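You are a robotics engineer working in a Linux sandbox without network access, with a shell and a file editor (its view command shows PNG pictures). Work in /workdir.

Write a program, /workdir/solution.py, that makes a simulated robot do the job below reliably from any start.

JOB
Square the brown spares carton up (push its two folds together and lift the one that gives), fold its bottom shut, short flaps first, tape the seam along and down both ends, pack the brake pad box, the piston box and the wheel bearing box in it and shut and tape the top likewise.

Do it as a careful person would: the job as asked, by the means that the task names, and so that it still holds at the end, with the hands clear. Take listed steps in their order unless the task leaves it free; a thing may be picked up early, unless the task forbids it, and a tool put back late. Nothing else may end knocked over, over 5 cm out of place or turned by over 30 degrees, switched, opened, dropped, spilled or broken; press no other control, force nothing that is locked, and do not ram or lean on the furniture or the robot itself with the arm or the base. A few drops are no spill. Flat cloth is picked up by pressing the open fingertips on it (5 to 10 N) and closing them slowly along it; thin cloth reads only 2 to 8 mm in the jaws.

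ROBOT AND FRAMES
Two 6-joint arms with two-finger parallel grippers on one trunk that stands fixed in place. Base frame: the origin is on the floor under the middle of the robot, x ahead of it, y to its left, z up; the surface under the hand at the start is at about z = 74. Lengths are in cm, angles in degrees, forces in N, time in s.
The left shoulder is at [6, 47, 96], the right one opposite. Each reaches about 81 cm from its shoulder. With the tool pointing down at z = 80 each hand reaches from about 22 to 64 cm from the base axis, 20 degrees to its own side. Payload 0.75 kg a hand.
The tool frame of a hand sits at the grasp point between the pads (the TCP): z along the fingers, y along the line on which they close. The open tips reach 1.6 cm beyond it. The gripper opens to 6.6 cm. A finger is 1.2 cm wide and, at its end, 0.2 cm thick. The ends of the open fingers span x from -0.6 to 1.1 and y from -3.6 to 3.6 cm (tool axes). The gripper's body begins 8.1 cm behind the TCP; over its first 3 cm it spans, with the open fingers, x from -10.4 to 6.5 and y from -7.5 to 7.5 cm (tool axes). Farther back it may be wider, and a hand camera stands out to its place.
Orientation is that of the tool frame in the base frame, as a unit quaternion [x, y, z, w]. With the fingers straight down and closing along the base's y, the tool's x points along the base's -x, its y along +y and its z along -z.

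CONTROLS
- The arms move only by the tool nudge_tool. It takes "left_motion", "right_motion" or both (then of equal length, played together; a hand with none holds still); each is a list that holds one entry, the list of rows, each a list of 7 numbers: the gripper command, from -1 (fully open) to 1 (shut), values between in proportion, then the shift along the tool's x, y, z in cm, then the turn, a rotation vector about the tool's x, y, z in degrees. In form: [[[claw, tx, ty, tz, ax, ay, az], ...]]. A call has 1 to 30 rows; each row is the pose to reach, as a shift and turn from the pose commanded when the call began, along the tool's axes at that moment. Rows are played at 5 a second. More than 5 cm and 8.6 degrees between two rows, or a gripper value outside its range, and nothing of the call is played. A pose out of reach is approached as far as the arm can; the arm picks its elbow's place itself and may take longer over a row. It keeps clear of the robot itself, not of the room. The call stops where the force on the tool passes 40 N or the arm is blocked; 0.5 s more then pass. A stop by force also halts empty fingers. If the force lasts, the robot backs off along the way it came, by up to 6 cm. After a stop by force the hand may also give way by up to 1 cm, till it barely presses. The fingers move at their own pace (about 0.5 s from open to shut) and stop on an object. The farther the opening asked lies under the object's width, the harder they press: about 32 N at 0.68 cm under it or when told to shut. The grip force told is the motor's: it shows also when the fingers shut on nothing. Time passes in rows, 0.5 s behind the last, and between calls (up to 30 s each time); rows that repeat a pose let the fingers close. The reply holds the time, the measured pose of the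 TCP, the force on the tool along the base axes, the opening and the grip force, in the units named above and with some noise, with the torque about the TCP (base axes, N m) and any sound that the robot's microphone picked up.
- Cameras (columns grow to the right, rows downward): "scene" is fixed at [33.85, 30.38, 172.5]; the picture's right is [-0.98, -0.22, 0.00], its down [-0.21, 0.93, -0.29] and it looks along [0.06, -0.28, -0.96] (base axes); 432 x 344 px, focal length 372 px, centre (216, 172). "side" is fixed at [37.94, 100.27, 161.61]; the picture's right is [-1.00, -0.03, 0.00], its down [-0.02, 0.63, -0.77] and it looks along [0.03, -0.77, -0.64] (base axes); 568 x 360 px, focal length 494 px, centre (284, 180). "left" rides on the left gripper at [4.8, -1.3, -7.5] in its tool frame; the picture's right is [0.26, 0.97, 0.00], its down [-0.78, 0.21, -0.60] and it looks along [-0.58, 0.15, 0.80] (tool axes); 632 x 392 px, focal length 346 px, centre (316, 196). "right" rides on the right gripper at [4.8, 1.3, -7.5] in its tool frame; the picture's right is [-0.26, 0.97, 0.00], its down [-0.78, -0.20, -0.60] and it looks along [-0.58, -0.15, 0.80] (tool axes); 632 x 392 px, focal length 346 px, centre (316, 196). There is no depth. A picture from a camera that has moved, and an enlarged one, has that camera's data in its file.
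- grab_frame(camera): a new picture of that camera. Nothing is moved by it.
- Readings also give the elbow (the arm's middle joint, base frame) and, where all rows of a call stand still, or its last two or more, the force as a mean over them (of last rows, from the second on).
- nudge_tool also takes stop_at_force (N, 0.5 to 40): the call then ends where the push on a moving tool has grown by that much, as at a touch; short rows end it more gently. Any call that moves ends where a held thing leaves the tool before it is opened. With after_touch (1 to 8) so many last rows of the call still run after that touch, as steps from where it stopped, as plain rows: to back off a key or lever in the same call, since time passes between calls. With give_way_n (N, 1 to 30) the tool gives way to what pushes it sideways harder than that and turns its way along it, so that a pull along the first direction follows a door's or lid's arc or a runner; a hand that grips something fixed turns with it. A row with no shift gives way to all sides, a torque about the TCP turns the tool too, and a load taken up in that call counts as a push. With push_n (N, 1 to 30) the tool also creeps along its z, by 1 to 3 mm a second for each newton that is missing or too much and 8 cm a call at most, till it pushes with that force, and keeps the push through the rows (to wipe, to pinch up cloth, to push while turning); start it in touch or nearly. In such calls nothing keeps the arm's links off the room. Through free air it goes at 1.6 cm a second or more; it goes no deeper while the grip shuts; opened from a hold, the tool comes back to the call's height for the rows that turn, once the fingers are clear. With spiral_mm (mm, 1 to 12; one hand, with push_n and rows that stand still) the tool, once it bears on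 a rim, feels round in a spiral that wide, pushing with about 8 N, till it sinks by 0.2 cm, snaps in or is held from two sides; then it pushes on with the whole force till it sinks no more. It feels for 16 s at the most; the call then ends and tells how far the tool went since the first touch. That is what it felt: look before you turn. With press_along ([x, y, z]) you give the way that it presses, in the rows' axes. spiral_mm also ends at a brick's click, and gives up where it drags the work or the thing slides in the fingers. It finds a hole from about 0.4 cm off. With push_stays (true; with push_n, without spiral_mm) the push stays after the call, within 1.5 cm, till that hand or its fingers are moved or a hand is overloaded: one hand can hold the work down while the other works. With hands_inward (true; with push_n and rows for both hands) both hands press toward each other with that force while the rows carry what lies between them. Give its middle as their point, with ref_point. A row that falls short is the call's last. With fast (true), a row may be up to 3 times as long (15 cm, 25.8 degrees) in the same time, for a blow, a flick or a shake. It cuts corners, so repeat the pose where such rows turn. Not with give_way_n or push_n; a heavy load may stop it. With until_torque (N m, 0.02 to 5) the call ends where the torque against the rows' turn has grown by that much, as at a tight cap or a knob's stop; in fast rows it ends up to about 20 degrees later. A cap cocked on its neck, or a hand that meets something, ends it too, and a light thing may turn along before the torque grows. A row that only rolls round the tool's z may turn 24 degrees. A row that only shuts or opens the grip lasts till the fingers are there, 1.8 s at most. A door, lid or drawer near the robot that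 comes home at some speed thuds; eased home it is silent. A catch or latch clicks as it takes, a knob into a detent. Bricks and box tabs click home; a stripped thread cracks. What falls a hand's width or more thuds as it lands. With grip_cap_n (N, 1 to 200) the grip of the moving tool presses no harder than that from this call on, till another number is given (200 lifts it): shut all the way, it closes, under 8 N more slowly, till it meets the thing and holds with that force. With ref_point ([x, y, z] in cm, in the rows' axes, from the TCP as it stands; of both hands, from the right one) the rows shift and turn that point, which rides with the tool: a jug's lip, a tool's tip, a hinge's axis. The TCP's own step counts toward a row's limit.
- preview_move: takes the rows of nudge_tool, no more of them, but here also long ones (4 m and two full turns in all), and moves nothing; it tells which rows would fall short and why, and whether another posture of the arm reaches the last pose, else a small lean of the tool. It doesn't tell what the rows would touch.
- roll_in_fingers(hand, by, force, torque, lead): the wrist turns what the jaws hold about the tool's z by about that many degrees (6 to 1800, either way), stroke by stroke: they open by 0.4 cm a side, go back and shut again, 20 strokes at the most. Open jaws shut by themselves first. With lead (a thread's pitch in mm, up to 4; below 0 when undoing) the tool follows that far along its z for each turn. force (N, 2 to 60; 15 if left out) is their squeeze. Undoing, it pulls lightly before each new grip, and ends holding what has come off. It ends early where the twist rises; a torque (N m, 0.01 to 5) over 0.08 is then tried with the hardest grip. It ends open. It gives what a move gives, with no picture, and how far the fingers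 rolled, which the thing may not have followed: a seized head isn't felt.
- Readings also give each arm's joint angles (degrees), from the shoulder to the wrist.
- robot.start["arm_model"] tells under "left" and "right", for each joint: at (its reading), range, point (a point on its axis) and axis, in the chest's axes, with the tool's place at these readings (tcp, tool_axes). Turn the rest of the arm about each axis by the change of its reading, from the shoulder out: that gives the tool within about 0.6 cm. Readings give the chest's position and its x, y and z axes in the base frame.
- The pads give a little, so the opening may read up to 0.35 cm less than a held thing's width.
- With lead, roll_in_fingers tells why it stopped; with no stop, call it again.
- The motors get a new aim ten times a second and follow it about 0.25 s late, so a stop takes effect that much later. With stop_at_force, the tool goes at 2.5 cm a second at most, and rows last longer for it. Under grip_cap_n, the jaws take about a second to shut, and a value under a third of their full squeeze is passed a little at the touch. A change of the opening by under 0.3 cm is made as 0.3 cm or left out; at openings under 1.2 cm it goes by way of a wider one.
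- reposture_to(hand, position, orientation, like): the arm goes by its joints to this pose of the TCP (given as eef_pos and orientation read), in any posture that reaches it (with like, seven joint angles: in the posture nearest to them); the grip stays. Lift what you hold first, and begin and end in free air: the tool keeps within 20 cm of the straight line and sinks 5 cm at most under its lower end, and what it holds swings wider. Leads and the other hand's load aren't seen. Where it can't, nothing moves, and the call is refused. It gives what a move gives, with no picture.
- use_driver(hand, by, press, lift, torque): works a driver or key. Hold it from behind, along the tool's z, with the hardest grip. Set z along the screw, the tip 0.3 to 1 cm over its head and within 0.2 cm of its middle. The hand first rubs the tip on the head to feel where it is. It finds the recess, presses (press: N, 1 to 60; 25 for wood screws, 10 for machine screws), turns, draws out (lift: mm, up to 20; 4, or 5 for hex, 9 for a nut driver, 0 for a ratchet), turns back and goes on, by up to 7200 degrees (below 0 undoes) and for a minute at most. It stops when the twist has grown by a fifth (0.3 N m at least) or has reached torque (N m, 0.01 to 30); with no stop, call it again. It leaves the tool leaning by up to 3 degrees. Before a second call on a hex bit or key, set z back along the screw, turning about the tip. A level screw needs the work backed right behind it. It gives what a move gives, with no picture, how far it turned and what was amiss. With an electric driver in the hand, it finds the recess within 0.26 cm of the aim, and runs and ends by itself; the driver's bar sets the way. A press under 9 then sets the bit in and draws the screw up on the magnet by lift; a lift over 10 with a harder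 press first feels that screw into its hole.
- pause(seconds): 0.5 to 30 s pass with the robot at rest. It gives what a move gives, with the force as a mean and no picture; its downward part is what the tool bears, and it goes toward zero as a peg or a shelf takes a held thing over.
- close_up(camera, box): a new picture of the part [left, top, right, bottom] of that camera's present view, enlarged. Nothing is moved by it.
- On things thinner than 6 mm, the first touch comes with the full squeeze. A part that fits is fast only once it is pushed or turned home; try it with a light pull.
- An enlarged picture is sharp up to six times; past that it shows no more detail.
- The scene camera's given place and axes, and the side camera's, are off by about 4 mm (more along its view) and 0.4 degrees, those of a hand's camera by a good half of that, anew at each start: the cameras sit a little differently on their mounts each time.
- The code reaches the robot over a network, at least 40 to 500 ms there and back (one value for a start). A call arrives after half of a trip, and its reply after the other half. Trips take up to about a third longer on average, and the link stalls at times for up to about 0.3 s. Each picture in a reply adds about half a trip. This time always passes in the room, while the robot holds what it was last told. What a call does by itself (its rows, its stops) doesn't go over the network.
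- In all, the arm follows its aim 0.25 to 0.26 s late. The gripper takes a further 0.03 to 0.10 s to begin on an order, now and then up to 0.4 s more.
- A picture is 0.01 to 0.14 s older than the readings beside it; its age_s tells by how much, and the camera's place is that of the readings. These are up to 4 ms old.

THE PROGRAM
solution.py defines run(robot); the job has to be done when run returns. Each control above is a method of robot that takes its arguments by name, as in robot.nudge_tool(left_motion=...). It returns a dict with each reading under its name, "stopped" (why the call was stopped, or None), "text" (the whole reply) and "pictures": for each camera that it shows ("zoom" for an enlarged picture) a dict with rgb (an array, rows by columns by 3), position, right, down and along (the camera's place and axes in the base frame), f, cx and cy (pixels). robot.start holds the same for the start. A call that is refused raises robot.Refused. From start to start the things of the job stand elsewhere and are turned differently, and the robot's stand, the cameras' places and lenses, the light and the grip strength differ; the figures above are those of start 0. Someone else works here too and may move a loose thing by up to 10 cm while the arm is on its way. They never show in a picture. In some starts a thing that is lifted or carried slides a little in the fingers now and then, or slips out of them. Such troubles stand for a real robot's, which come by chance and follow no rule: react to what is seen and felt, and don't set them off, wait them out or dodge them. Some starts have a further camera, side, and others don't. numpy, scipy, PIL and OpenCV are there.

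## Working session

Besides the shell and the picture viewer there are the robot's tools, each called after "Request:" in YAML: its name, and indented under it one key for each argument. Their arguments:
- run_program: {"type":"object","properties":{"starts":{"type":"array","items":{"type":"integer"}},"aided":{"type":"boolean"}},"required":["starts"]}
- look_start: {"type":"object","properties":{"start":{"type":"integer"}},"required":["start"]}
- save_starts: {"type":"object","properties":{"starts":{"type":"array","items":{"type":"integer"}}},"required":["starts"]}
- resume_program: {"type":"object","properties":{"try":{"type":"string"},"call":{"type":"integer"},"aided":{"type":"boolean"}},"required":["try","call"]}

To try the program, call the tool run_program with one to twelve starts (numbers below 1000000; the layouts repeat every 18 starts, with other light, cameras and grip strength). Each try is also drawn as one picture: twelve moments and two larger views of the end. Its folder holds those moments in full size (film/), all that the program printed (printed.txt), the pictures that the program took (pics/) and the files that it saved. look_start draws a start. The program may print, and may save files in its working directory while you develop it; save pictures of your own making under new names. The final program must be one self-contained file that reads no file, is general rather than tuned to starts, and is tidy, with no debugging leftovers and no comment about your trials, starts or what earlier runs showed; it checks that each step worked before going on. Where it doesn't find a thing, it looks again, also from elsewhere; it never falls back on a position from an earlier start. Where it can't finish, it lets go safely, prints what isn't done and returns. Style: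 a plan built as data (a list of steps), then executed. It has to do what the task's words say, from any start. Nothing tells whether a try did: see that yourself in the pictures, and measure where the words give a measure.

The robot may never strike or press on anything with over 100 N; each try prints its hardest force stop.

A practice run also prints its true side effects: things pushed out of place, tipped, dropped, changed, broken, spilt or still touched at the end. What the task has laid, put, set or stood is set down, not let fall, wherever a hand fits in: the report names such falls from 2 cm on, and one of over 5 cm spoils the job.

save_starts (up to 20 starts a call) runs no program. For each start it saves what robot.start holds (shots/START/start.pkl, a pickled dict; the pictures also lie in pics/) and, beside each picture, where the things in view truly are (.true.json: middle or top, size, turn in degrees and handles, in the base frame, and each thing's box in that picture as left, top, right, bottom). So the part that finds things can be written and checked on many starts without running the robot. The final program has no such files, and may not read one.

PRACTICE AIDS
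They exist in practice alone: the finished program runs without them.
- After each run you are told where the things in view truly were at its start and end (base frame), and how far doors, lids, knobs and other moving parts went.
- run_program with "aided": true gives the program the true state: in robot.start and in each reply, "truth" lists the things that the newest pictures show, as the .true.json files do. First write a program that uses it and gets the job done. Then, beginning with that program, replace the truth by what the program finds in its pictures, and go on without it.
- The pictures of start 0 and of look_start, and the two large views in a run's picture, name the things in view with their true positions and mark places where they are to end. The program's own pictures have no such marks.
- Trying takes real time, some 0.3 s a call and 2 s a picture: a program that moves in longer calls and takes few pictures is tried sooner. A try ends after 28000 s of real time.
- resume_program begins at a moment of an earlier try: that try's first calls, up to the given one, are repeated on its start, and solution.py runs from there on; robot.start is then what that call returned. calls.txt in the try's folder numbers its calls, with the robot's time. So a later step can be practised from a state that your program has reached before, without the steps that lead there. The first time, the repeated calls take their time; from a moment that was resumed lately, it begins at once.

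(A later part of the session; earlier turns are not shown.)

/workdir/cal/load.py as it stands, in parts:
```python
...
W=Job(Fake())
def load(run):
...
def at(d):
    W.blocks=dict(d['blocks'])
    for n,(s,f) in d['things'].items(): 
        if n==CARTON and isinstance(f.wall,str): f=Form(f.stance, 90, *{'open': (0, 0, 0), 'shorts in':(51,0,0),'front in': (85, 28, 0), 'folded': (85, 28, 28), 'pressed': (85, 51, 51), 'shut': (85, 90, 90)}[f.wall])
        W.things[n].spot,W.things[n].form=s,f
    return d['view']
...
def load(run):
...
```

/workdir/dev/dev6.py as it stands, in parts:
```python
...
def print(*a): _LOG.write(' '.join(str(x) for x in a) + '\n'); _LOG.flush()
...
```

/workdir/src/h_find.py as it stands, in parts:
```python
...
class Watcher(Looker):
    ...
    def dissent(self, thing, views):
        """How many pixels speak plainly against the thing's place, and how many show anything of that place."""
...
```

View /workdir/tmp/a.png

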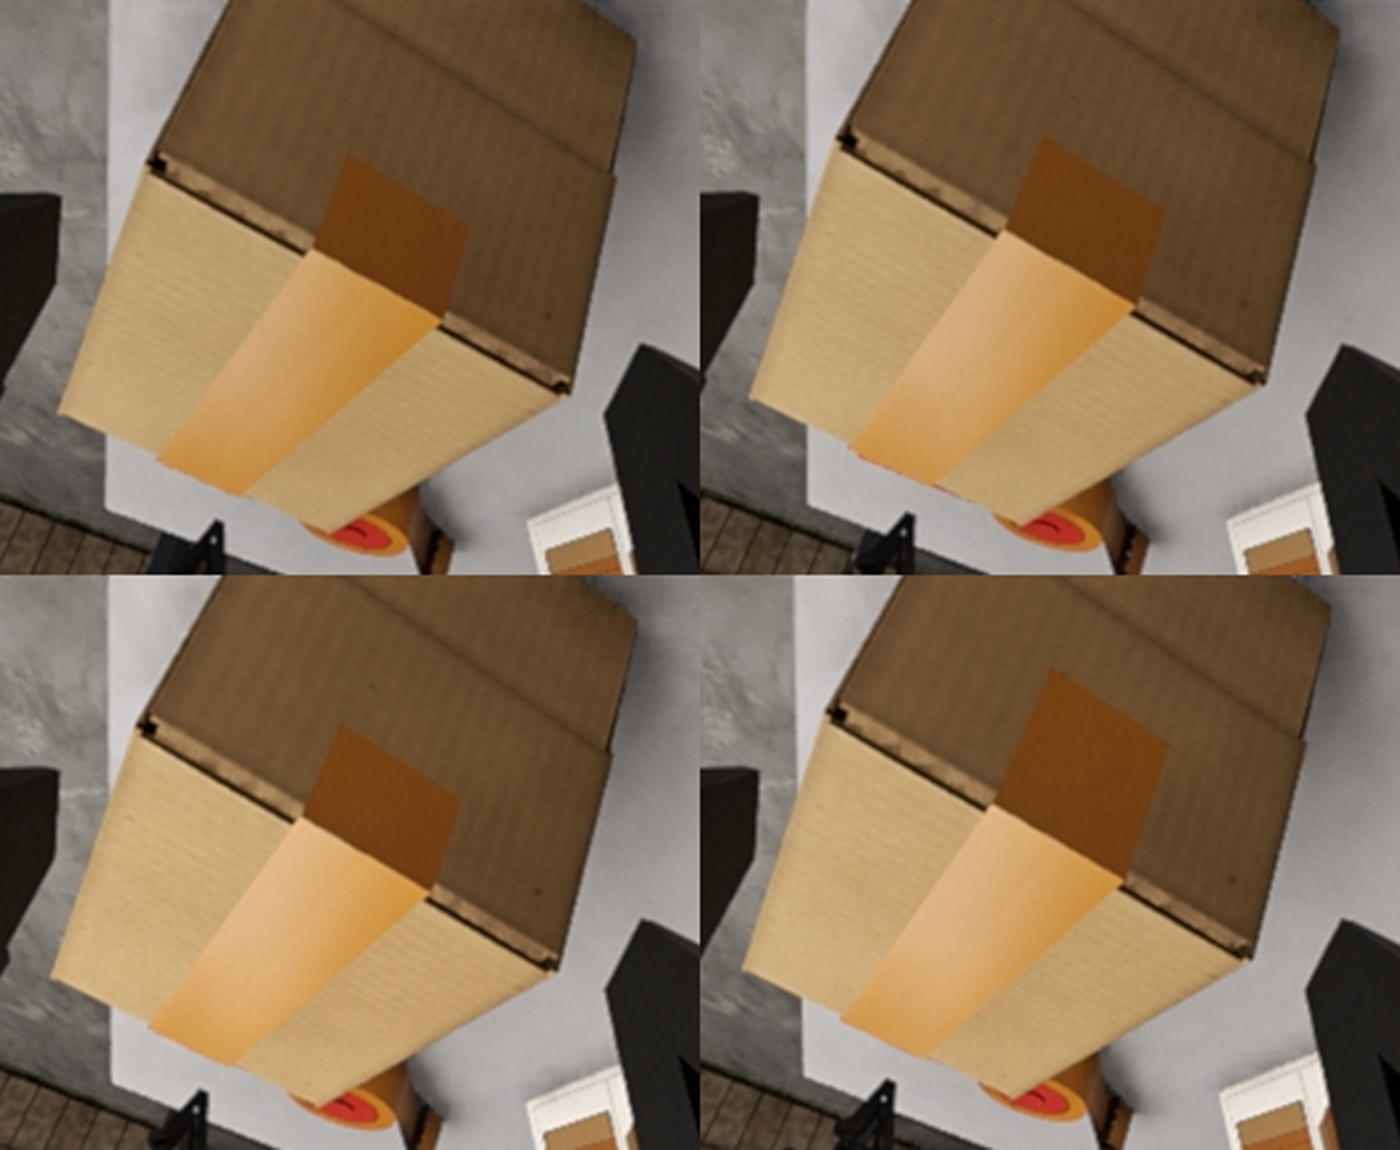

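```bash
cd /workdir && for f in runs/120_start*/log.txt; do echo "== $f"; awk '/\] wall /{p=1} p{print} /\] up /{p=0} /tape (True|False)/{print}' $f | sed -e 's/C([^)]*) y[-0-9]* W([^)]*) b([^)]*) t([^)]*)//' | cut -c1-150 | grep -v "\] wall"; done | head -130
```

```text
== runs/120_start37/log.txt
   >> 676.7 ['heard=rip']
  [676.7] stick roller(-12.1 -0.5 -5.3) slant 15  |l e(-0.3 -0.3 0.2) F(0 -1 22) |r e(-0.3 0.5 -0.1) F(-4 1 -10)
   >> 681.0 ['heard=rip, rip']
  [681.0] up roller(-12.0 0.2 -1.6) slant 23  |l e(-0.3 -0.3 0.2) F(-1 -1 22) |r e(0.2 -0.2 0.2) F(7 12 0)
  tape True (2.24 1.93 1.98)
   >> 1332.6 ['heard=rip']
  [1332.6] stick roller(-11.9 -0.3 -4.8) slant 15  |l e(-1.1 -0.8 -0.1) F(4 -10 20) |r e(-0.1 0.5 -0.1) F(1 7 -5)
   >> 1336.9 ['heard=rip, rip']
  [1336.9] up roller(-11.9 -0.2 -1.3) slant 23  |l e(-1.1 -0.7 -0.1) F(2 -8 21) |r e(-0.1 -0.0 0.1) F(6 12 -3)
  tape True (2.47 1.99 1.79)
== runs/120_start38/log.txt
   >> 679.9 ['heard=rip']
  [679.9] stick roller(-12.1 -0.2 -5.2) slant 15  |l e(-0.7 -0.5 0.2) F(0 -2 23) |r e(-0.2 0.4 -0.1) F(-3 2 -10)
   >> 684.7 ['heard=rip, rip']
  [684.7] up roller(-11.9 0.4 -1.4) slant 23  |l e(-0.7 -0.5 0.2) F(0 -1 23) |r e(0.2 -0.2 0.3) F(8 12 1)
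  tape True (2.67 1.96 2.04)
   >> 1317.0 ['heard=rip']
  [1317.0] stick roller(-12.1 -0.1 -4.9) slant 16  |l e(-0.8 -0.6 0.1) F(3 -9 20) |r e(-0.1 0.5 -0.1) F(-1 4 -7)
   >> 1321.8 ['heard=rip, rip']
  [1321.8] up roller(-12.1 0.4 -1.2) slant 23  |l e(-0.8 -0.6 0.1) F(2 -8 21) |r e(0.3 -0.0 0.3) F(6 12 -2)
  tape True (2.81 2.08 1.97)
== runs/120_start39/log.txt
== runs/120_start40/log.txt
   >> 628.5 ['heard=rip']
  [628.5] stick roller(-11.9 -0.6 -5.3) slant 15  |l e(-0.6 -0.4 0.0) F(1 -3 21) |r e(-0.1 0.5 -0.2) F(-1 3 -8)
   >> 633.3 ['heard=rip, rip']
  [633.3] up roller(-12.1 -0.1 -1.5) slant 23  |l e(-0.6 -0.4 0.0) F(1 -2 21) |r e(0.4 -0.2 0.4) F(6 11 0)
  tape True (2.45 1.84 1.87)
   >> 1227.7 ['heard=rip']
  [1227.7] stick roller(-11.8 -0.6 -5.0) slant 14  |l e(0.3 0.5 -0.2) F(0 -1 22) |r e(-0.3 0.4 0.0) F(-3 3 -7)
   >> 1232.4 ['heard=rip, rip']
  [1232.4] up roller(-12.1 0.2 -1.3) slant 23  |l e(0.3 0.5 -0.2) F(0 0 21) |r e(0.3 -0.3 0.3) F(6 11 -2)
  tape True (2.42 2.04 1.92)
== runs/120_start41/log.txt
  [617.6] stick roller(-11.9 -0.2 -5.7) slant 15  |l e(-1.1 -0.8 0.6) F(0 -4 23) |r e(-0.1 0.2 -0.3) F(-4 0 -10)
   >> 622.1 ['heard=rip, rip']
  [622.1] up roller(-12.1 0.7 -1.8) slant 23  |l e(-1.1 -0.8 0.6) F(-1 -3 23) |r e(0.5 -0.5 0.3) F(6 11 -1)
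  tape True (2.27 2.03 1.99)
   >> 1195.2 ['heard=rip']
  [1195.2] stick roller(-12.0 -0.3 -5.2) slant 15  |l e(-1.2 -0.8 0.4) F(3 -10 21) |r e(-0.0 0.2 -0.1) F(-2 3 -7)
   >> 1199.7 ['heard=rip, rip']
  [1199.7] up roller(-12.0 0.1 -1.5) slant 22  |l e(-1.2 -0.8 0.4) F(3 -9 21) |r e(0.4 -0.4 0.3) F(5 11 -2)
  tape True (2.35 1.97 1.99)
== runs/120_start42/log.txt
   >> 645.8 ['heard=rip']
  [645.8] stick roller(-12.1 0.1 -5.5) slant 16  |l e(-0.8 -0.5 0.1) F(1 -4 21) |r e(-0.3 0.6 -0.3) F(-3 2 -10)
   >> 650.6 ['heard=rip, rip']
  [650.6] up roller(-12.0 0.8 -1.6) slant 23  |l e(-0.8 -0.5 0.1) F(0 -2 21) |r e(0.2 -0.1 0.3) F(6 13 0)
  tape True (2.54 1.75 2.19)
   >> 1221.7 ['heard=rip']
  [1221.7] stick roller(-11.8 -0.2 -5.2) slant 15  |l e(-0.4 -0.3 -0.1) F(4 -8 19) |r e(-0.4 0.7 -0.2) F(0 6 -6)
   >> 1226.6 ['heard=rip, rip']
  [1226.6] up roller(-12.0 0.5 -1.4) slant 23  |l e(-0.4 -0.3 -0.1) F(3 -6 20) |r e(0.2 0.0 0.3) F(6 12 -3)
  tape True (2.69 1.84 2.15)
== runs/120_start43/log.txt
   >> 546.7 ['heard=rip']
  [546.7] stick roller(-12.1 -0.2 -5.4) slant 15  |l e(-0.6 -0.5 0.1) F(0 -3 21) |r e(0.0 0.2 -0.1) F(-4 1 -10)
   >> 551.2 ['heard=rip, rip']
  [551.2] up roller(-12.0 0.2 -1.6) slant 23  |l e(-0.6 -0.5 0.1) F(0 -2 22) |r e(0.5 -0.4 0.3) F(6 12 0)
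  tape True (2.28 2.00 1.90)
   >> 1097.7 ['heard=rip']
  [1097.7] stick roller(-12.0 -0.2 -5.1) slant 15  |l e(0.1 0.2 -0.1) F(0 0 22) |r e(-0.1 0.2 -0.1) F(-3 3 -8)
   >> 1102.1 ['heard=rip, rip']
  [1102.1] up roller(-12.0 0.2 -1.4) slant 23  |l e(0.1 0.2 -0.1) F(0 -1 21) |r e(0.4 -0.4 0.3) F(6 12 -2)
  tape True (2.29 1.92 1.97)
== runs/120_start44/log.txt
   >> 700.2 ['heard=rip']
  [700.2] stick roller(-11.9 -0.6 -5.2) slant 15  |l e(-0.9 -0.5 0.1) F(1 -4 21) |r e(-0.1 0.0 -0.2) F(-4 0 -9)
   >> 705.1 ['heard=rip, rip']
  [705.1] up roller(-12.1 0.3 -1.4) slant 23  |l e(-0.9 -0.5 0.1) F(1 -2 21) |r e(0.5 -0.4 0.4) F(6 11 0)
  tape True (2.28 2.08 1.97)
  [1389.7] stick roller(-11.9 -0.6 -5.6) slant 15  |l e(-0.4 -0.2 -0.1) F(4 -8 19) |r e(0.1 0.0 -0.4) F(-2 3 -7)
   >> 1394.4 ['heard=rip, rip']
  [1394.4] up roller(-11.9 -0.1 -1.8) slant 22  |l e(-0.4 -0.2 -0.1) F(3 -6 19) |r e(0.6 -0.3 0.1) F(5 11 -2)
  tape True (2.35 2.27 2.03)
== runs/120_start45/log.txt
  [712.0] stick roller(-12.0 0.2 -5.7) slant 15  |l e(-1.2 -0.7 0.4) F(0 -4 22) |r e(-0.0 0.2 -0.2) F(-4 1 -10)
   >> 716.7 ['heard=rip, rip']
  [716.7] up roller(-12.1 0.8 -1.9) slant 23  |l e(-1.2 -0.7 0.4) F(0 -3 22) |r e(0.4 -0.5 0.3) F(7 11 0)
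  tape False (2.55 0.97 1.95)
  tape False (2.49 0.98 1.95)
  [942.9] stick roller(-12.0 -0.3 -5.6) slant 15  |l e(-1.0 -0.6 0.4) F(-1 -2 23) |r e(-0.2 0.2 -0.4) F(-3 1 -11)
   >> 947.5 ['heard=rip, rip']
  [947.5] up roller(-11.9 0.0 -1.8) slant 22  |l e(-1.0 -0.6 0.4) F(-2 -1 23) |r e(0.2 -0.3 0.1) F(8 13 0)
  tape True (2.50 1.85 1.94)
   >> 1601.5 ['heard=rip, snap, rip']
  [1601.5] stick roller(-11.9 0.0 -5.4) slant 14  |l e(-1.0 -0.6 0.2) F(4 -10 20) |r e(-0.0 0.1 -0.3) F(-2 3 -7)
   >> 1606.2 ['heard=rip, rip']
  [1606.2] up roller(-12.0 0.7 -1.7) slant 23  |l e(-1.0 -0.6 0.2) F(2 -7 21) |r e(0.5 -0.4 0.2) F(5 11 -1)
  tape True (2.59 1.90 2.11)
== runs/120_start46/log.txt
   >> 673.6 ['heard=rip']
  [673.6] stick roller(-11.9 -0.3 -5.2) slant 15  |l e(-1.0 -0.5 0.1) F(1 -4 21) |r e(-0.2 0.5 -0.2) F(-2 3 -9)
   >> 678.2 ['heard=rip, rip']
  [678.2] up roller(-11.9 0.4 -1.6) slant 23  |l e(-1.0 -0.6 0.1) F(0 -3 22) |r e(0.2 -0.1 0.1) F(6 12 0)
  tape True (2.24 1.89 2.18)
   >> 1301.0 ['heard=rip']
  [1301.0] stick roller(-12.0 -0.5 -4.9) slant 15  |l e(-0.4 -0.3 -0.1) F(4 -8 19) |r e(-0.3 0.7 -0.1) F(-1 5 -7)
   >> 1305.6 ['heard=rip, rip']
  [1305.6] up roller(-12.0 0.0 -1.5) slant 23  |l e(-0.3 -0.3 -0.1) F(3 -6 20) |r e(-0.1 0.0 -0.0) F(5 12 -3)
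  tape True (2.30 1.83 2.12)
== runs/120_start47/log.txt
  [579.1] stick roller(-12.1 0.0 -5.6) slant 15  |l e(-1.1 -0.9 0.7) F(-1 -3 25) |r e(-0.4 0.5 -0.2) F(-3 3 -10)
   >> 583.4 ['heard=rip, rip']
  [583.4] up roller(-12.0 0.4 -1.9) slant 23  |l e(-1.1 -0.8 0.7) F(-1 -3 25) |r e(-0.0 -0.1 0.3) F(6 13 -1)
  tape False (2.32 1.04 2.18)
  tape False (2.31 1.07 2.18)
  [768.1] stick roller(-12.0 -0.2 -5.5) slant 15  |l e(-0.5 -0.4 0.7) F(-1 -1 24) |r e(-0.3 0.6 -0.2) F(-3 1 -9)
   >> 772.5 ['heard=rip, rip']
  [772.5] up roller(-11.9 0.4 -1.7) slant 22  |l e(-0.5 -0.4 0.7) F(-1 -1 24) |r e(0.2 -0.1 0.3) F(7 13 0)
  tape True (2.31 1.86 2.18)
   >> 1334.2 ['heard=rip']
  [1334.2] stick roller(-12.1 -0.1 -5.5) slant 15  |l e(-1.4 -0.9 0.5) F(3 -10 21) |r e(-0.5 0.5 -0.3) F(-2 4 -8)
   >> 1338.5 ['heard=rip, rip']
  [1338.5] up roller(-11.9 0.7 -1.9) slant 23  |l e(-1.4 -0.9 0.5) F(2 -7 22) |r e(0.3 -0.2 -0.1) F(7 11 -3)
  tape True (2.36 1.89 2.16)
== runs/120_start48/log.txt
   >> 691.1 ['heard=rip']
  [691.1] stick roller(-12.1 -0.3 -5.4) slant 15  |l e(-0.9 -0.5 0.4) F(1 -3 23) |r e(-0.0 0.3 -0.3) F(-3 1 -9)
   >> 696.2 ['heard=rip, rip']
  [696.2] up roller(-11.9 0.6 -1.5) slant 23  |l e(-0.9 -0.5 0.4) F(0 -2 23) |r e(0.5 -0.2 0.3) F(6 11 0)
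  tape True (2.21 1.92 1.97)
  [1376.5] stick roller(-12.1 -0.4 -5.4) slant 16  |l e(-0.5 -0.6 0.3) F(3 -8 20) |r e(-0.2 0.1 -0.3) F(-2 4 -9)
   >> 1381.6 ['heard=rip, rip']
  [1381.6] up roller(-12.1 0.0 -1.6) slant 23  |l e(-0.5 -0.6 0.3) F(2 -6 20) |r e(0.2 -0.3 0.2) F(6 11 -1)
  tape True (2.30 2.12 1.82)
```

```bash
cd /workdir && cat src/b_arm.py
```

```text
# --------------------------------------------------------------------------- arms
HANDS = ('left', 'right')
SIDES = {'left': 1, 'right': -1}
OTHER = {'left': 'right', 'right': 'left'}
SHOULDERS = {hand: vec(6, 47 * side, 96) for hand, side in SIDES.items()}
OPEN, SHUT = -1.0, 1.0
TIP = vec(0.5, 0, 1.7)                      # middle of the shut fingertips, in tool axes
LIMITS = vec((-175, 175), (-104, 70), (20, 178), (-175, 175), (-105, 126), (-175, 175))
UPPER_ARM, FOREARM, WRIST = vec(6, 0, 30), 30.0, 20.0
SAG = vec(0, 0.16, 0.145, 0.7, 0.2, 0)      # degrees that each joint gives per N m of the arm's weight
GIVE = vec(0.9, 0.38, 0.29, 0.72, 0.45, 3)  # degrees that each joint gives per N m from outside
STICK = vec(0.16, 0.22, 0.43, 0.16, 0.22, 0.08)
STICK_PER_LOAD = vec(0, 0.085, 0, 0, 0, 0)

# A waypoint: the point `at` of the tool goes to p, with the tool's axes R, pressing there with `force`.
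Way = namedtuple('Way', 'p R claw force at', defaults=(None, None, None, None))


class Arm:
    """Kinematics of one arm, and the commands that bring its soft joints to a true pose."""

    def __init__(self, name):
        self.name, self.shoulder, self.side = name, SHOULDERS[name], SIDES[name]
        self.offset = np.zeros(6)           # true joint angles less the readings
        self.shift = np.zeros(3)            # true place of the shoulder less the given one
        self.mount = np.zeros(6)            # the hand camera's error on its mount: turn and shift
        self.white = np.ones(3)             # the colour in which that camera shows the table
        self.lean = np.zeros(6)             # the side from which each joint's friction was taken up
        self.trim = np.zeros(6)
        self.force = np.zeros(3)
        self.at = np.zeros(3)
        self.hold = None                    # what is held, and how
        self.load = None                    # the mass that the hand bears, and its middle in tool axes
        self.claw = OPEN
        self.read = self.aim = self.sent = None

    def links(self, q):
        """Joint axes, points on them, the TCP and the tool's axes."""
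        s = -self.side
        waist = about_z(s * q[0])
        shoulder = self.shoulder + self.shift
        elbow = shoulder + waist @ about_y(q[1]) @ UPPER_ARM
        fore = waist @ about_y(q[1] + q[2])
        wrist = elbow + FOREARM * fore[:, 2]
        rolled = fore @ about_z(s * q[3])
        R = rolled @ about_y(q[4]) @ about_z(s * q[5])
        axes = np.array([s * Z, waist[:, 1], waist[:, 1], s * fore[:, 2], rolled[:, 1], s * R[:, 2]])
        points = np.array([shoulder, shoulder, elbow, wrist, wrist, wrist])
        return axes, points, wrist + WRIST * R[:, 2], R

    def pose_of(self, q):
        return self.links(q)[2:]

    def postures(self, p, R):
        """The joint angles that reach a pose, whatever their limits."""
        s = -self.side
        w = p - WRIST * R[:, 2] - self.shoulder - self.shift
        a, d = np.linalg.norm(UPPER_ARM), np.linalg.norm(w)
        if not 5 < d < a + FOREARM - 0.01:
            return []
        crank = math.degrees(math.atan2(UPPER_ARM[0], UPPER_ARM[2]))
        bend = math.degrees(math.acos((d * d - a * a - FOREARM ** 2) / (2 * a * FOREARM)))
        rise = math.degrees(math.atan2(math.hypot(w[0], w[1]), w[2])
                            - math.acos((d * d + a * a - FOREARM ** 2) / (2 * a * d)))
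        M = (about_z(heading(w)) @ about_y(rise + bend)).T @ R
        pitch = math.degrees(math.acos(min(1.0, max(-1.0, M[2, 2]))))
        return [vec(s * heading(w), rise - crank, bend + crank, s * heading(k * M[:, 2]), k * pitch,
                    s * heading((-k * M[2, 0], k * M[2, 1]))) for k in (1, -1)]

    def nearest(self, p, R, q):
        options = [q + wrap(other - q) for other in self.postures(p, R)]
        return min(options, key=lambda other: np.abs(other - q).sum()) if options else None

    def room(self, q):
        """Degrees left before the nearest joint limit."""
        q = q - self.offset
        return min(np.min(q - LIMITS[:, 0]), np.min(LIMITS[:, 1] - q))

    @property
    def joints(self):
        return self.read + self.offset

    @property
    def pose(self):
        return self.pose_of(self.joints)

    def point(self, at):
        p, R = self.pose
        return p + R @ at

    def command_for(self, q, lean, force, at):
        """The pose to command so that the arm comes to rest at the true joint angles q."""
        axes, points, p, R = self.links(q)

        def torques(place, push):
            return np.einsum('ij,ij->i', axes, np.cross(place - points, push)) / 100

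        elbow, wrist = points[2], points[3]
        weight = np.zeros(6)
        for joints, mass, middle in ((2, 0.8, 0.3 * self.shoulder + 0.7 * elbow), (3, 0.73, 0.4 * elbow + 0.6 * wrist),
                                     (5, 0.12, wrist + 4 * R[:, 2]), (6, 0.6, wrist + R @ vec(-1, 0, 9.5))):
            weight[:joints] += torques(middle, -9.81 * mass * Z)[:joints]
        outside = torques(p + R @ at, -force)
        if self.load:
            outside += torques(p + R @ self.load[1], -9.81 * self.load[0] * Z)
        stick = STICK + STICK_PER_LOAD * np.abs(weight + outside)
        p, R = self.pose_of(q - self.offset - SAG * weight - GIVE * outside + lean * stick + self.trim)
        return p - self.shift, R


class Rig:
    """Both arms: turns waypoints into calls and keeps the books on what was commanded."""

    def __init__(self, robot):
        self.robot, self.heard = robot, ''
        self.arms = {hand: Arm(hand) for hand in HANDS}
        self.take(robot.start)
        for arm in self.arms.values():
            self.resync(arm)

    def take(self, reply):
        self.reply = reply
        self.heard += str(reply.get('heard') or '')
        for hand, arm in self.arms.items():
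            angles = reply[hand + '_joint angles']
            rough = vec(*angles[:2], *angles[3:])
            p, R = self.read_pose(hand)
            exact = arm.nearest(p + arm.shift, R, rough)
            arm.read = exact if exact is not None and np.abs(exact - rough).max() < 0.6 else rough
        return reply

    def read_pose(self, hand):
        return vec(*self.reply[hand + '_eef_pos']), Rotation.from_quat(self.reply[hand + '_orientation']).as_matrix()

    def resync(self, arm):
        arm.sent, arm.aim = self.read_pose(arm.name), arm.joints
        arm.trim, arm.lean, arm.force = np.zeros(6), np.zeros(6), np.zeros(3)

    def astray(self, hand):
        """How far a hand's working point stands from where it was sent."""
        arm = self.arms[hand]
        p, R = arm.pose_of(arm.aim)
        return arm.point(arm.at) - p - R @ arm.at

    def width(self, hand):
        return self.reply[hand + '_gripper_width']

    def rows_through(self, paths, speed, spin, begin=None):
        """For each hand the rows (joints, claw, force, at) through its waypoints; the hands keep in step."""
        rows = {hand: [] for hand in paths}
        now = {hand: (arm.aim if begin is None else begin, arm.claw, arm.force, arm.at)
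               for hand, arm in self.arms.items() if hand in paths}
        for leg in range(max(map(len, paths.values()))):
            legs, count = {}, 1
            for hand, ways in paths.items():
                way = ways[leg] if leg < len(ways) else Way(None, force=now[hand][2], at=now[hand][3])
                at = np.zeros(3) if way.at is None else way.at
                p, R = self.arms[hand].pose_of(now[hand][0])
                start = p + R @ at
                shift = np.zeros(3) if way.p is None else way.p - start
                twist = np.zeros(3) if way.R is None else turn_of(way.R @ R.T)
                travel = np.linalg.norm(shift) + np.linalg.norm(at) * math.radians(np.linalg.norm(twist))
                count = max(count, math.ceil(travel / speed), math.ceil(np.linalg.norm(twist) / spin))
                legs[hand] = way, at, start, R, shift, twist
            for hand, (way, at, start, R, shift, twist) in legs.items():
                arm, (q, claw, force, _) = self.arms[hand], now[hand]
                claw = claw if way.claw is None else way.claw
                goal = np.zeros(3) if way.force is None else way.force
                for k in np.arange(1, count + 1) / count:
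                    axes = turn_by(k * twist) @ R
                    q = arm.nearest(start + k * shift - axes @ at, axes, q)
                    if q is None or arm.room(q) < 1.5:
                        raise NoRoom(f'the {hand} arm cannot reach {np.round(start + k * shift)}')
                    rows[hand].append((q, claw, force + k * (goal - force), at))
                now[hand] = rows[hand][-1]
        return rows

    def move(self, paths, speed=3.0, spin=6.0, hold=0, **options):
        """Moves the hands through their waypoints, in cm and degrees a row."""
        rows = self.rows_through(paths, speed, spin)
        self.play({hand: steps + steps[-1:] * hold for hand, steps in rows.items()}, **options)

    def glide(self, hand, goals, step=4.0):
        """Turns the joints evenly from goal to goal, which is safe where the wrist passes through straight."""
        arm, rows = self.arms[hand], []
        q = arm.aim
        for goal in np.atleast_2d(goals):
            count = max(1, math.ceil(np.abs(goal - q).max() / step))
            rows += [(q + k / count * (goal - q), arm.claw, np.zeros(3), np.zeros(3)) for k in range(1, count + 1)]
            q = goal
        self.play({hand: rows})

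    def play(self, rows, **options):
        poses = {}
        for hand, steps in rows.items():
            arm, poses[hand] = self.arms[hand], []
            for q, claw, force, at in steps:
                arm.lean = np.clip(arm.lean + (q - arm.aim) / 0.08, -1, 1)
                arm.aim, arm.claw, arm.force, arm.at = q, claw, force, at
                poses[hand].append((*arm.command_for(q, arm.lean, force, at), claw))
        self.send(poses, **options)

    def send(self, poses, **options):
        """Sends commanded poses, split where a step would be too long for one row."""
        steps, last = [], {hand: self.arms[hand].sent for hand in poses}
        for row in zip(*poses.values()):
            goal = dict(zip(poses, row))
            twist = {hand: turn_of(goal[hand][1] @ last[hand][1].T) for hand in goal}
            count = math.ceil(max(max(np.linalg.norm(goal[hand][0] - last[hand][0]) / 4.8,
                                      np.linalg.norm(twist[hand]) / 8.3, 0.1) for hand in goal))
            for k in np.arange(1, count + 1) / count:
                steps.append({hand: (last[hand][0] + k * (p - last[hand][0]), turn_by(k * twist[hand]) @ last[hand][1], claw)
                              for hand, (p, _, claw) in goal.items()})
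            last = goal
        for first in range(0, len(steps), 30):
            batch, motion = steps[first:first + 30], {}
            for hand in poses:
                p0, R0 = self.arms[hand].sent
                motion[hand + '_motion'] = [[[float(v) for v in (claw, *R0.T @ (p - p0), *turn_of(R0.T @ R))]
                                             for p, R, claw in (step[hand] for step in batch)]]
                self.arms[hand].sent = batch[-1][hand][:2]
            reply = self.take(self.robot.nudge_tool(**motion, **options))
            if 'thing left' in str(reply['stopped']) and not any(self.arms[hand].hold for hand in poses):
                return self.go_on(steps[first + int(re.search(r'row (\d+)', reply['text'])[1]) - 1:], options)
            if reply['stopped'] or 'out of reach' in reply['text']:
                for hand in HANDS if reply['stopped'] else poses:
                    self.resync(self.arms[hand])
                raise Trouble(reply['stopped']) if reply['stopped'] else FellShort('a move was out of reach')

    def go_on(self, steps, options):
        """Takes up a move that was stopped because something that both fingers merely touched has left them."""
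        poses = {hand: [step.get(hand, (*arm.sent, arm.claw)) for step in steps] for hand, arm in self.arms.items()}
        for hand, arm in self.arms.items():
            arm.sent = self.read_pose(hand)
        self.send(poses, **options)

    def settle(self, *hands, within=0.15, tries=3):
        """Trims the commands of hands in free air until they stand where they were sent."""
        for _ in range(tries):
            rows = {}
            for hand in hands:
                arm = self.arms[hand]
                if np.linalg.norm(self.astray(hand)) > within:
                    miss = arm.aim - arm.joints
                    onward = miss * arm.lean > 0
                    arm.trim = arm.trim + np.where(onward, 0.8, 0.5) * miss
                    arm.lean = np.where(np.abs(miss) > 0.1, np.sign(miss), arm.lean)
                    rows[hand] = [(arm.aim, arm.claw, arm.force, arm.at)]
            if not rows:
                return
            self.play(rows)

    def swing(self, hand, q):
        """Takes an arm by its joints to the true joint angles q."""
        arm = self.arms[hand]
        arm.trim, arm.force, arm.at = np.zeros(6), np.zeros(3), np.zeros(3)
        arm.lean = np.clip((q - arm.aim) / 0.08, -1, 1)
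        p, R = arm.command_for(q, arm.lean, arm.force, arm.at)
        like = [float(v) for v in (*q[:2], 0, *q[2:])]
        reply = self.take(self.robot.reposture_to(hand=hand, position=p.tolist(), like=like,
                                                  orientation=Rotation.from_matrix(R).as_quat().tolist()))
        arm.sent, arm.aim = (p, R), q
        if reply['stopped'] or np.abs(arm.joints - q).max() > 8:
            self.resync(arm)
            raise Trouble(f'the {hand} arm did not reach its posture')
```

```bash
cd /workdir && cat > cal/watch.py <<'EOF'
exec(open('/workdir/cal/load.py').read())
for run in sys.argv[1:]:
    L=load(run); out=[]; ns=sorted(L)
    for a,b in zip(ns,ns[1:]):
        A,B=L[a],L[b]
        if not (A['tag']==B['tag']=='locate' and A['view'].arm.name=='left' and B['view'].arm.name=='right' and B['t']-A['t']<12 and A['things'][CARTON][0] is not None): continue
        at(B); views=[A['view'],B['view']]
        for name in BOXES:
            if name not in W.blocks or name not in B['truth']: continue
            box=W.things[name]; wrong,seen=W.dissent(box,views)
            err=np.linalg.norm(box.spot.middle[:2]-B['truth'][name]['centre'][:2])
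            out.append((err,wrong,seen,a,name[:3]))
        for v in views: v.__dict__.pop('tints',None)
    ok=[o for o in out if o[0]<1.2]; bad=[o for o in out if o[0]>=1.2]
    print(run,len(ok),'unmoved; alarms',[(o[3],o[4],int(o[1]),int(o[2])) for o in ok if o[1]>0.08*o[2]+100],'| moved',[(o[3],o[4],round(o[0],1),int(o[1]),int(o[2])) for o in bad])
EOF
(for r in 37 38 40 41 42 43; do python3 cal/watch.py 120_start$r; done) > tmp/w1.txt 2>&1 &
(for r in 44 45 46 47 48; do python3 cal/watch.py 120_start$r; done; python3 cal/watch.py 131_start111) > tmp/w2.txt 2>&1; wait; cut -c1-420 tmp/w1.txt tmp/w2.txt
```

```text
120_start37 35 unmoved; alarms [(32, 'bra', 344, 1015), (36, 'bra', 412, 3153), (40, 'bra', 445, 4031), (57, 'bra', 352, 2095), (71, 'bra', 450, 2245), (75, 'bra', 622, 3581), (77, 'bra', 627, 3566)] | moved [(24, 'pis', np.float64(7.4), 2018, 7101), (85, 'pis', np.float64(3.1), 36, 1688), (87, 'pis', np.float64(3.1), 26, 1616)]
120_start38 30 unmoved; alarms [(36, 'pis', 1043, 4579), (40, 'pis', 959, 4782), (44, 'pis', 1008, 4860), (48, 'pis', 1025, 4804), (52, 'pis', 362, 848)] | moved []
120_start40 30 unmoved; alarms [] | moved []
120_start41 27 unmoved; alarms [] | moved []
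120_start42 30 unmoved; alarms [] | moved []
120_start43 30 unmoved; alarms [] | moved []
120_start44 27 unmoved; alarms [] | moved [(81, 'whe', np.float64(7.4), 558, 1125), (83, 'whe', np.float64(7.4), 556, 1144)]
120_start45 36 unmoved; alarms [] | moved []
120_start46 30 unmoved; alarms [] | moved []
120_start47 31 unmoved; alarms [(68, 'bra', 156, 0), (72, 'bra', 151, 0), (86, 'bra', 130, 0)] | moved [(34, 'pis', np.float64(3.2), 48, 1670), (38, 'pis', np.float64(3.2), 35, 0), (42, 'pis', np.float64(3.2), 20, 304), (46, 'pis', np.float64(3.2), 22, 352), (50, 'pis', np.float64(3.2), 55, 333), (54, 'pis', np.float64(3.2), 0, 0), (68, 'pis', np.float64(3.2), 1, 0), (72, 'pis', np.float64(3.2), 0, 0), (86, 'pis', np
120_start48 30 unmoved; alarms [] | moved []
131_start111 3 unmoved; alarms [] | moved []
```

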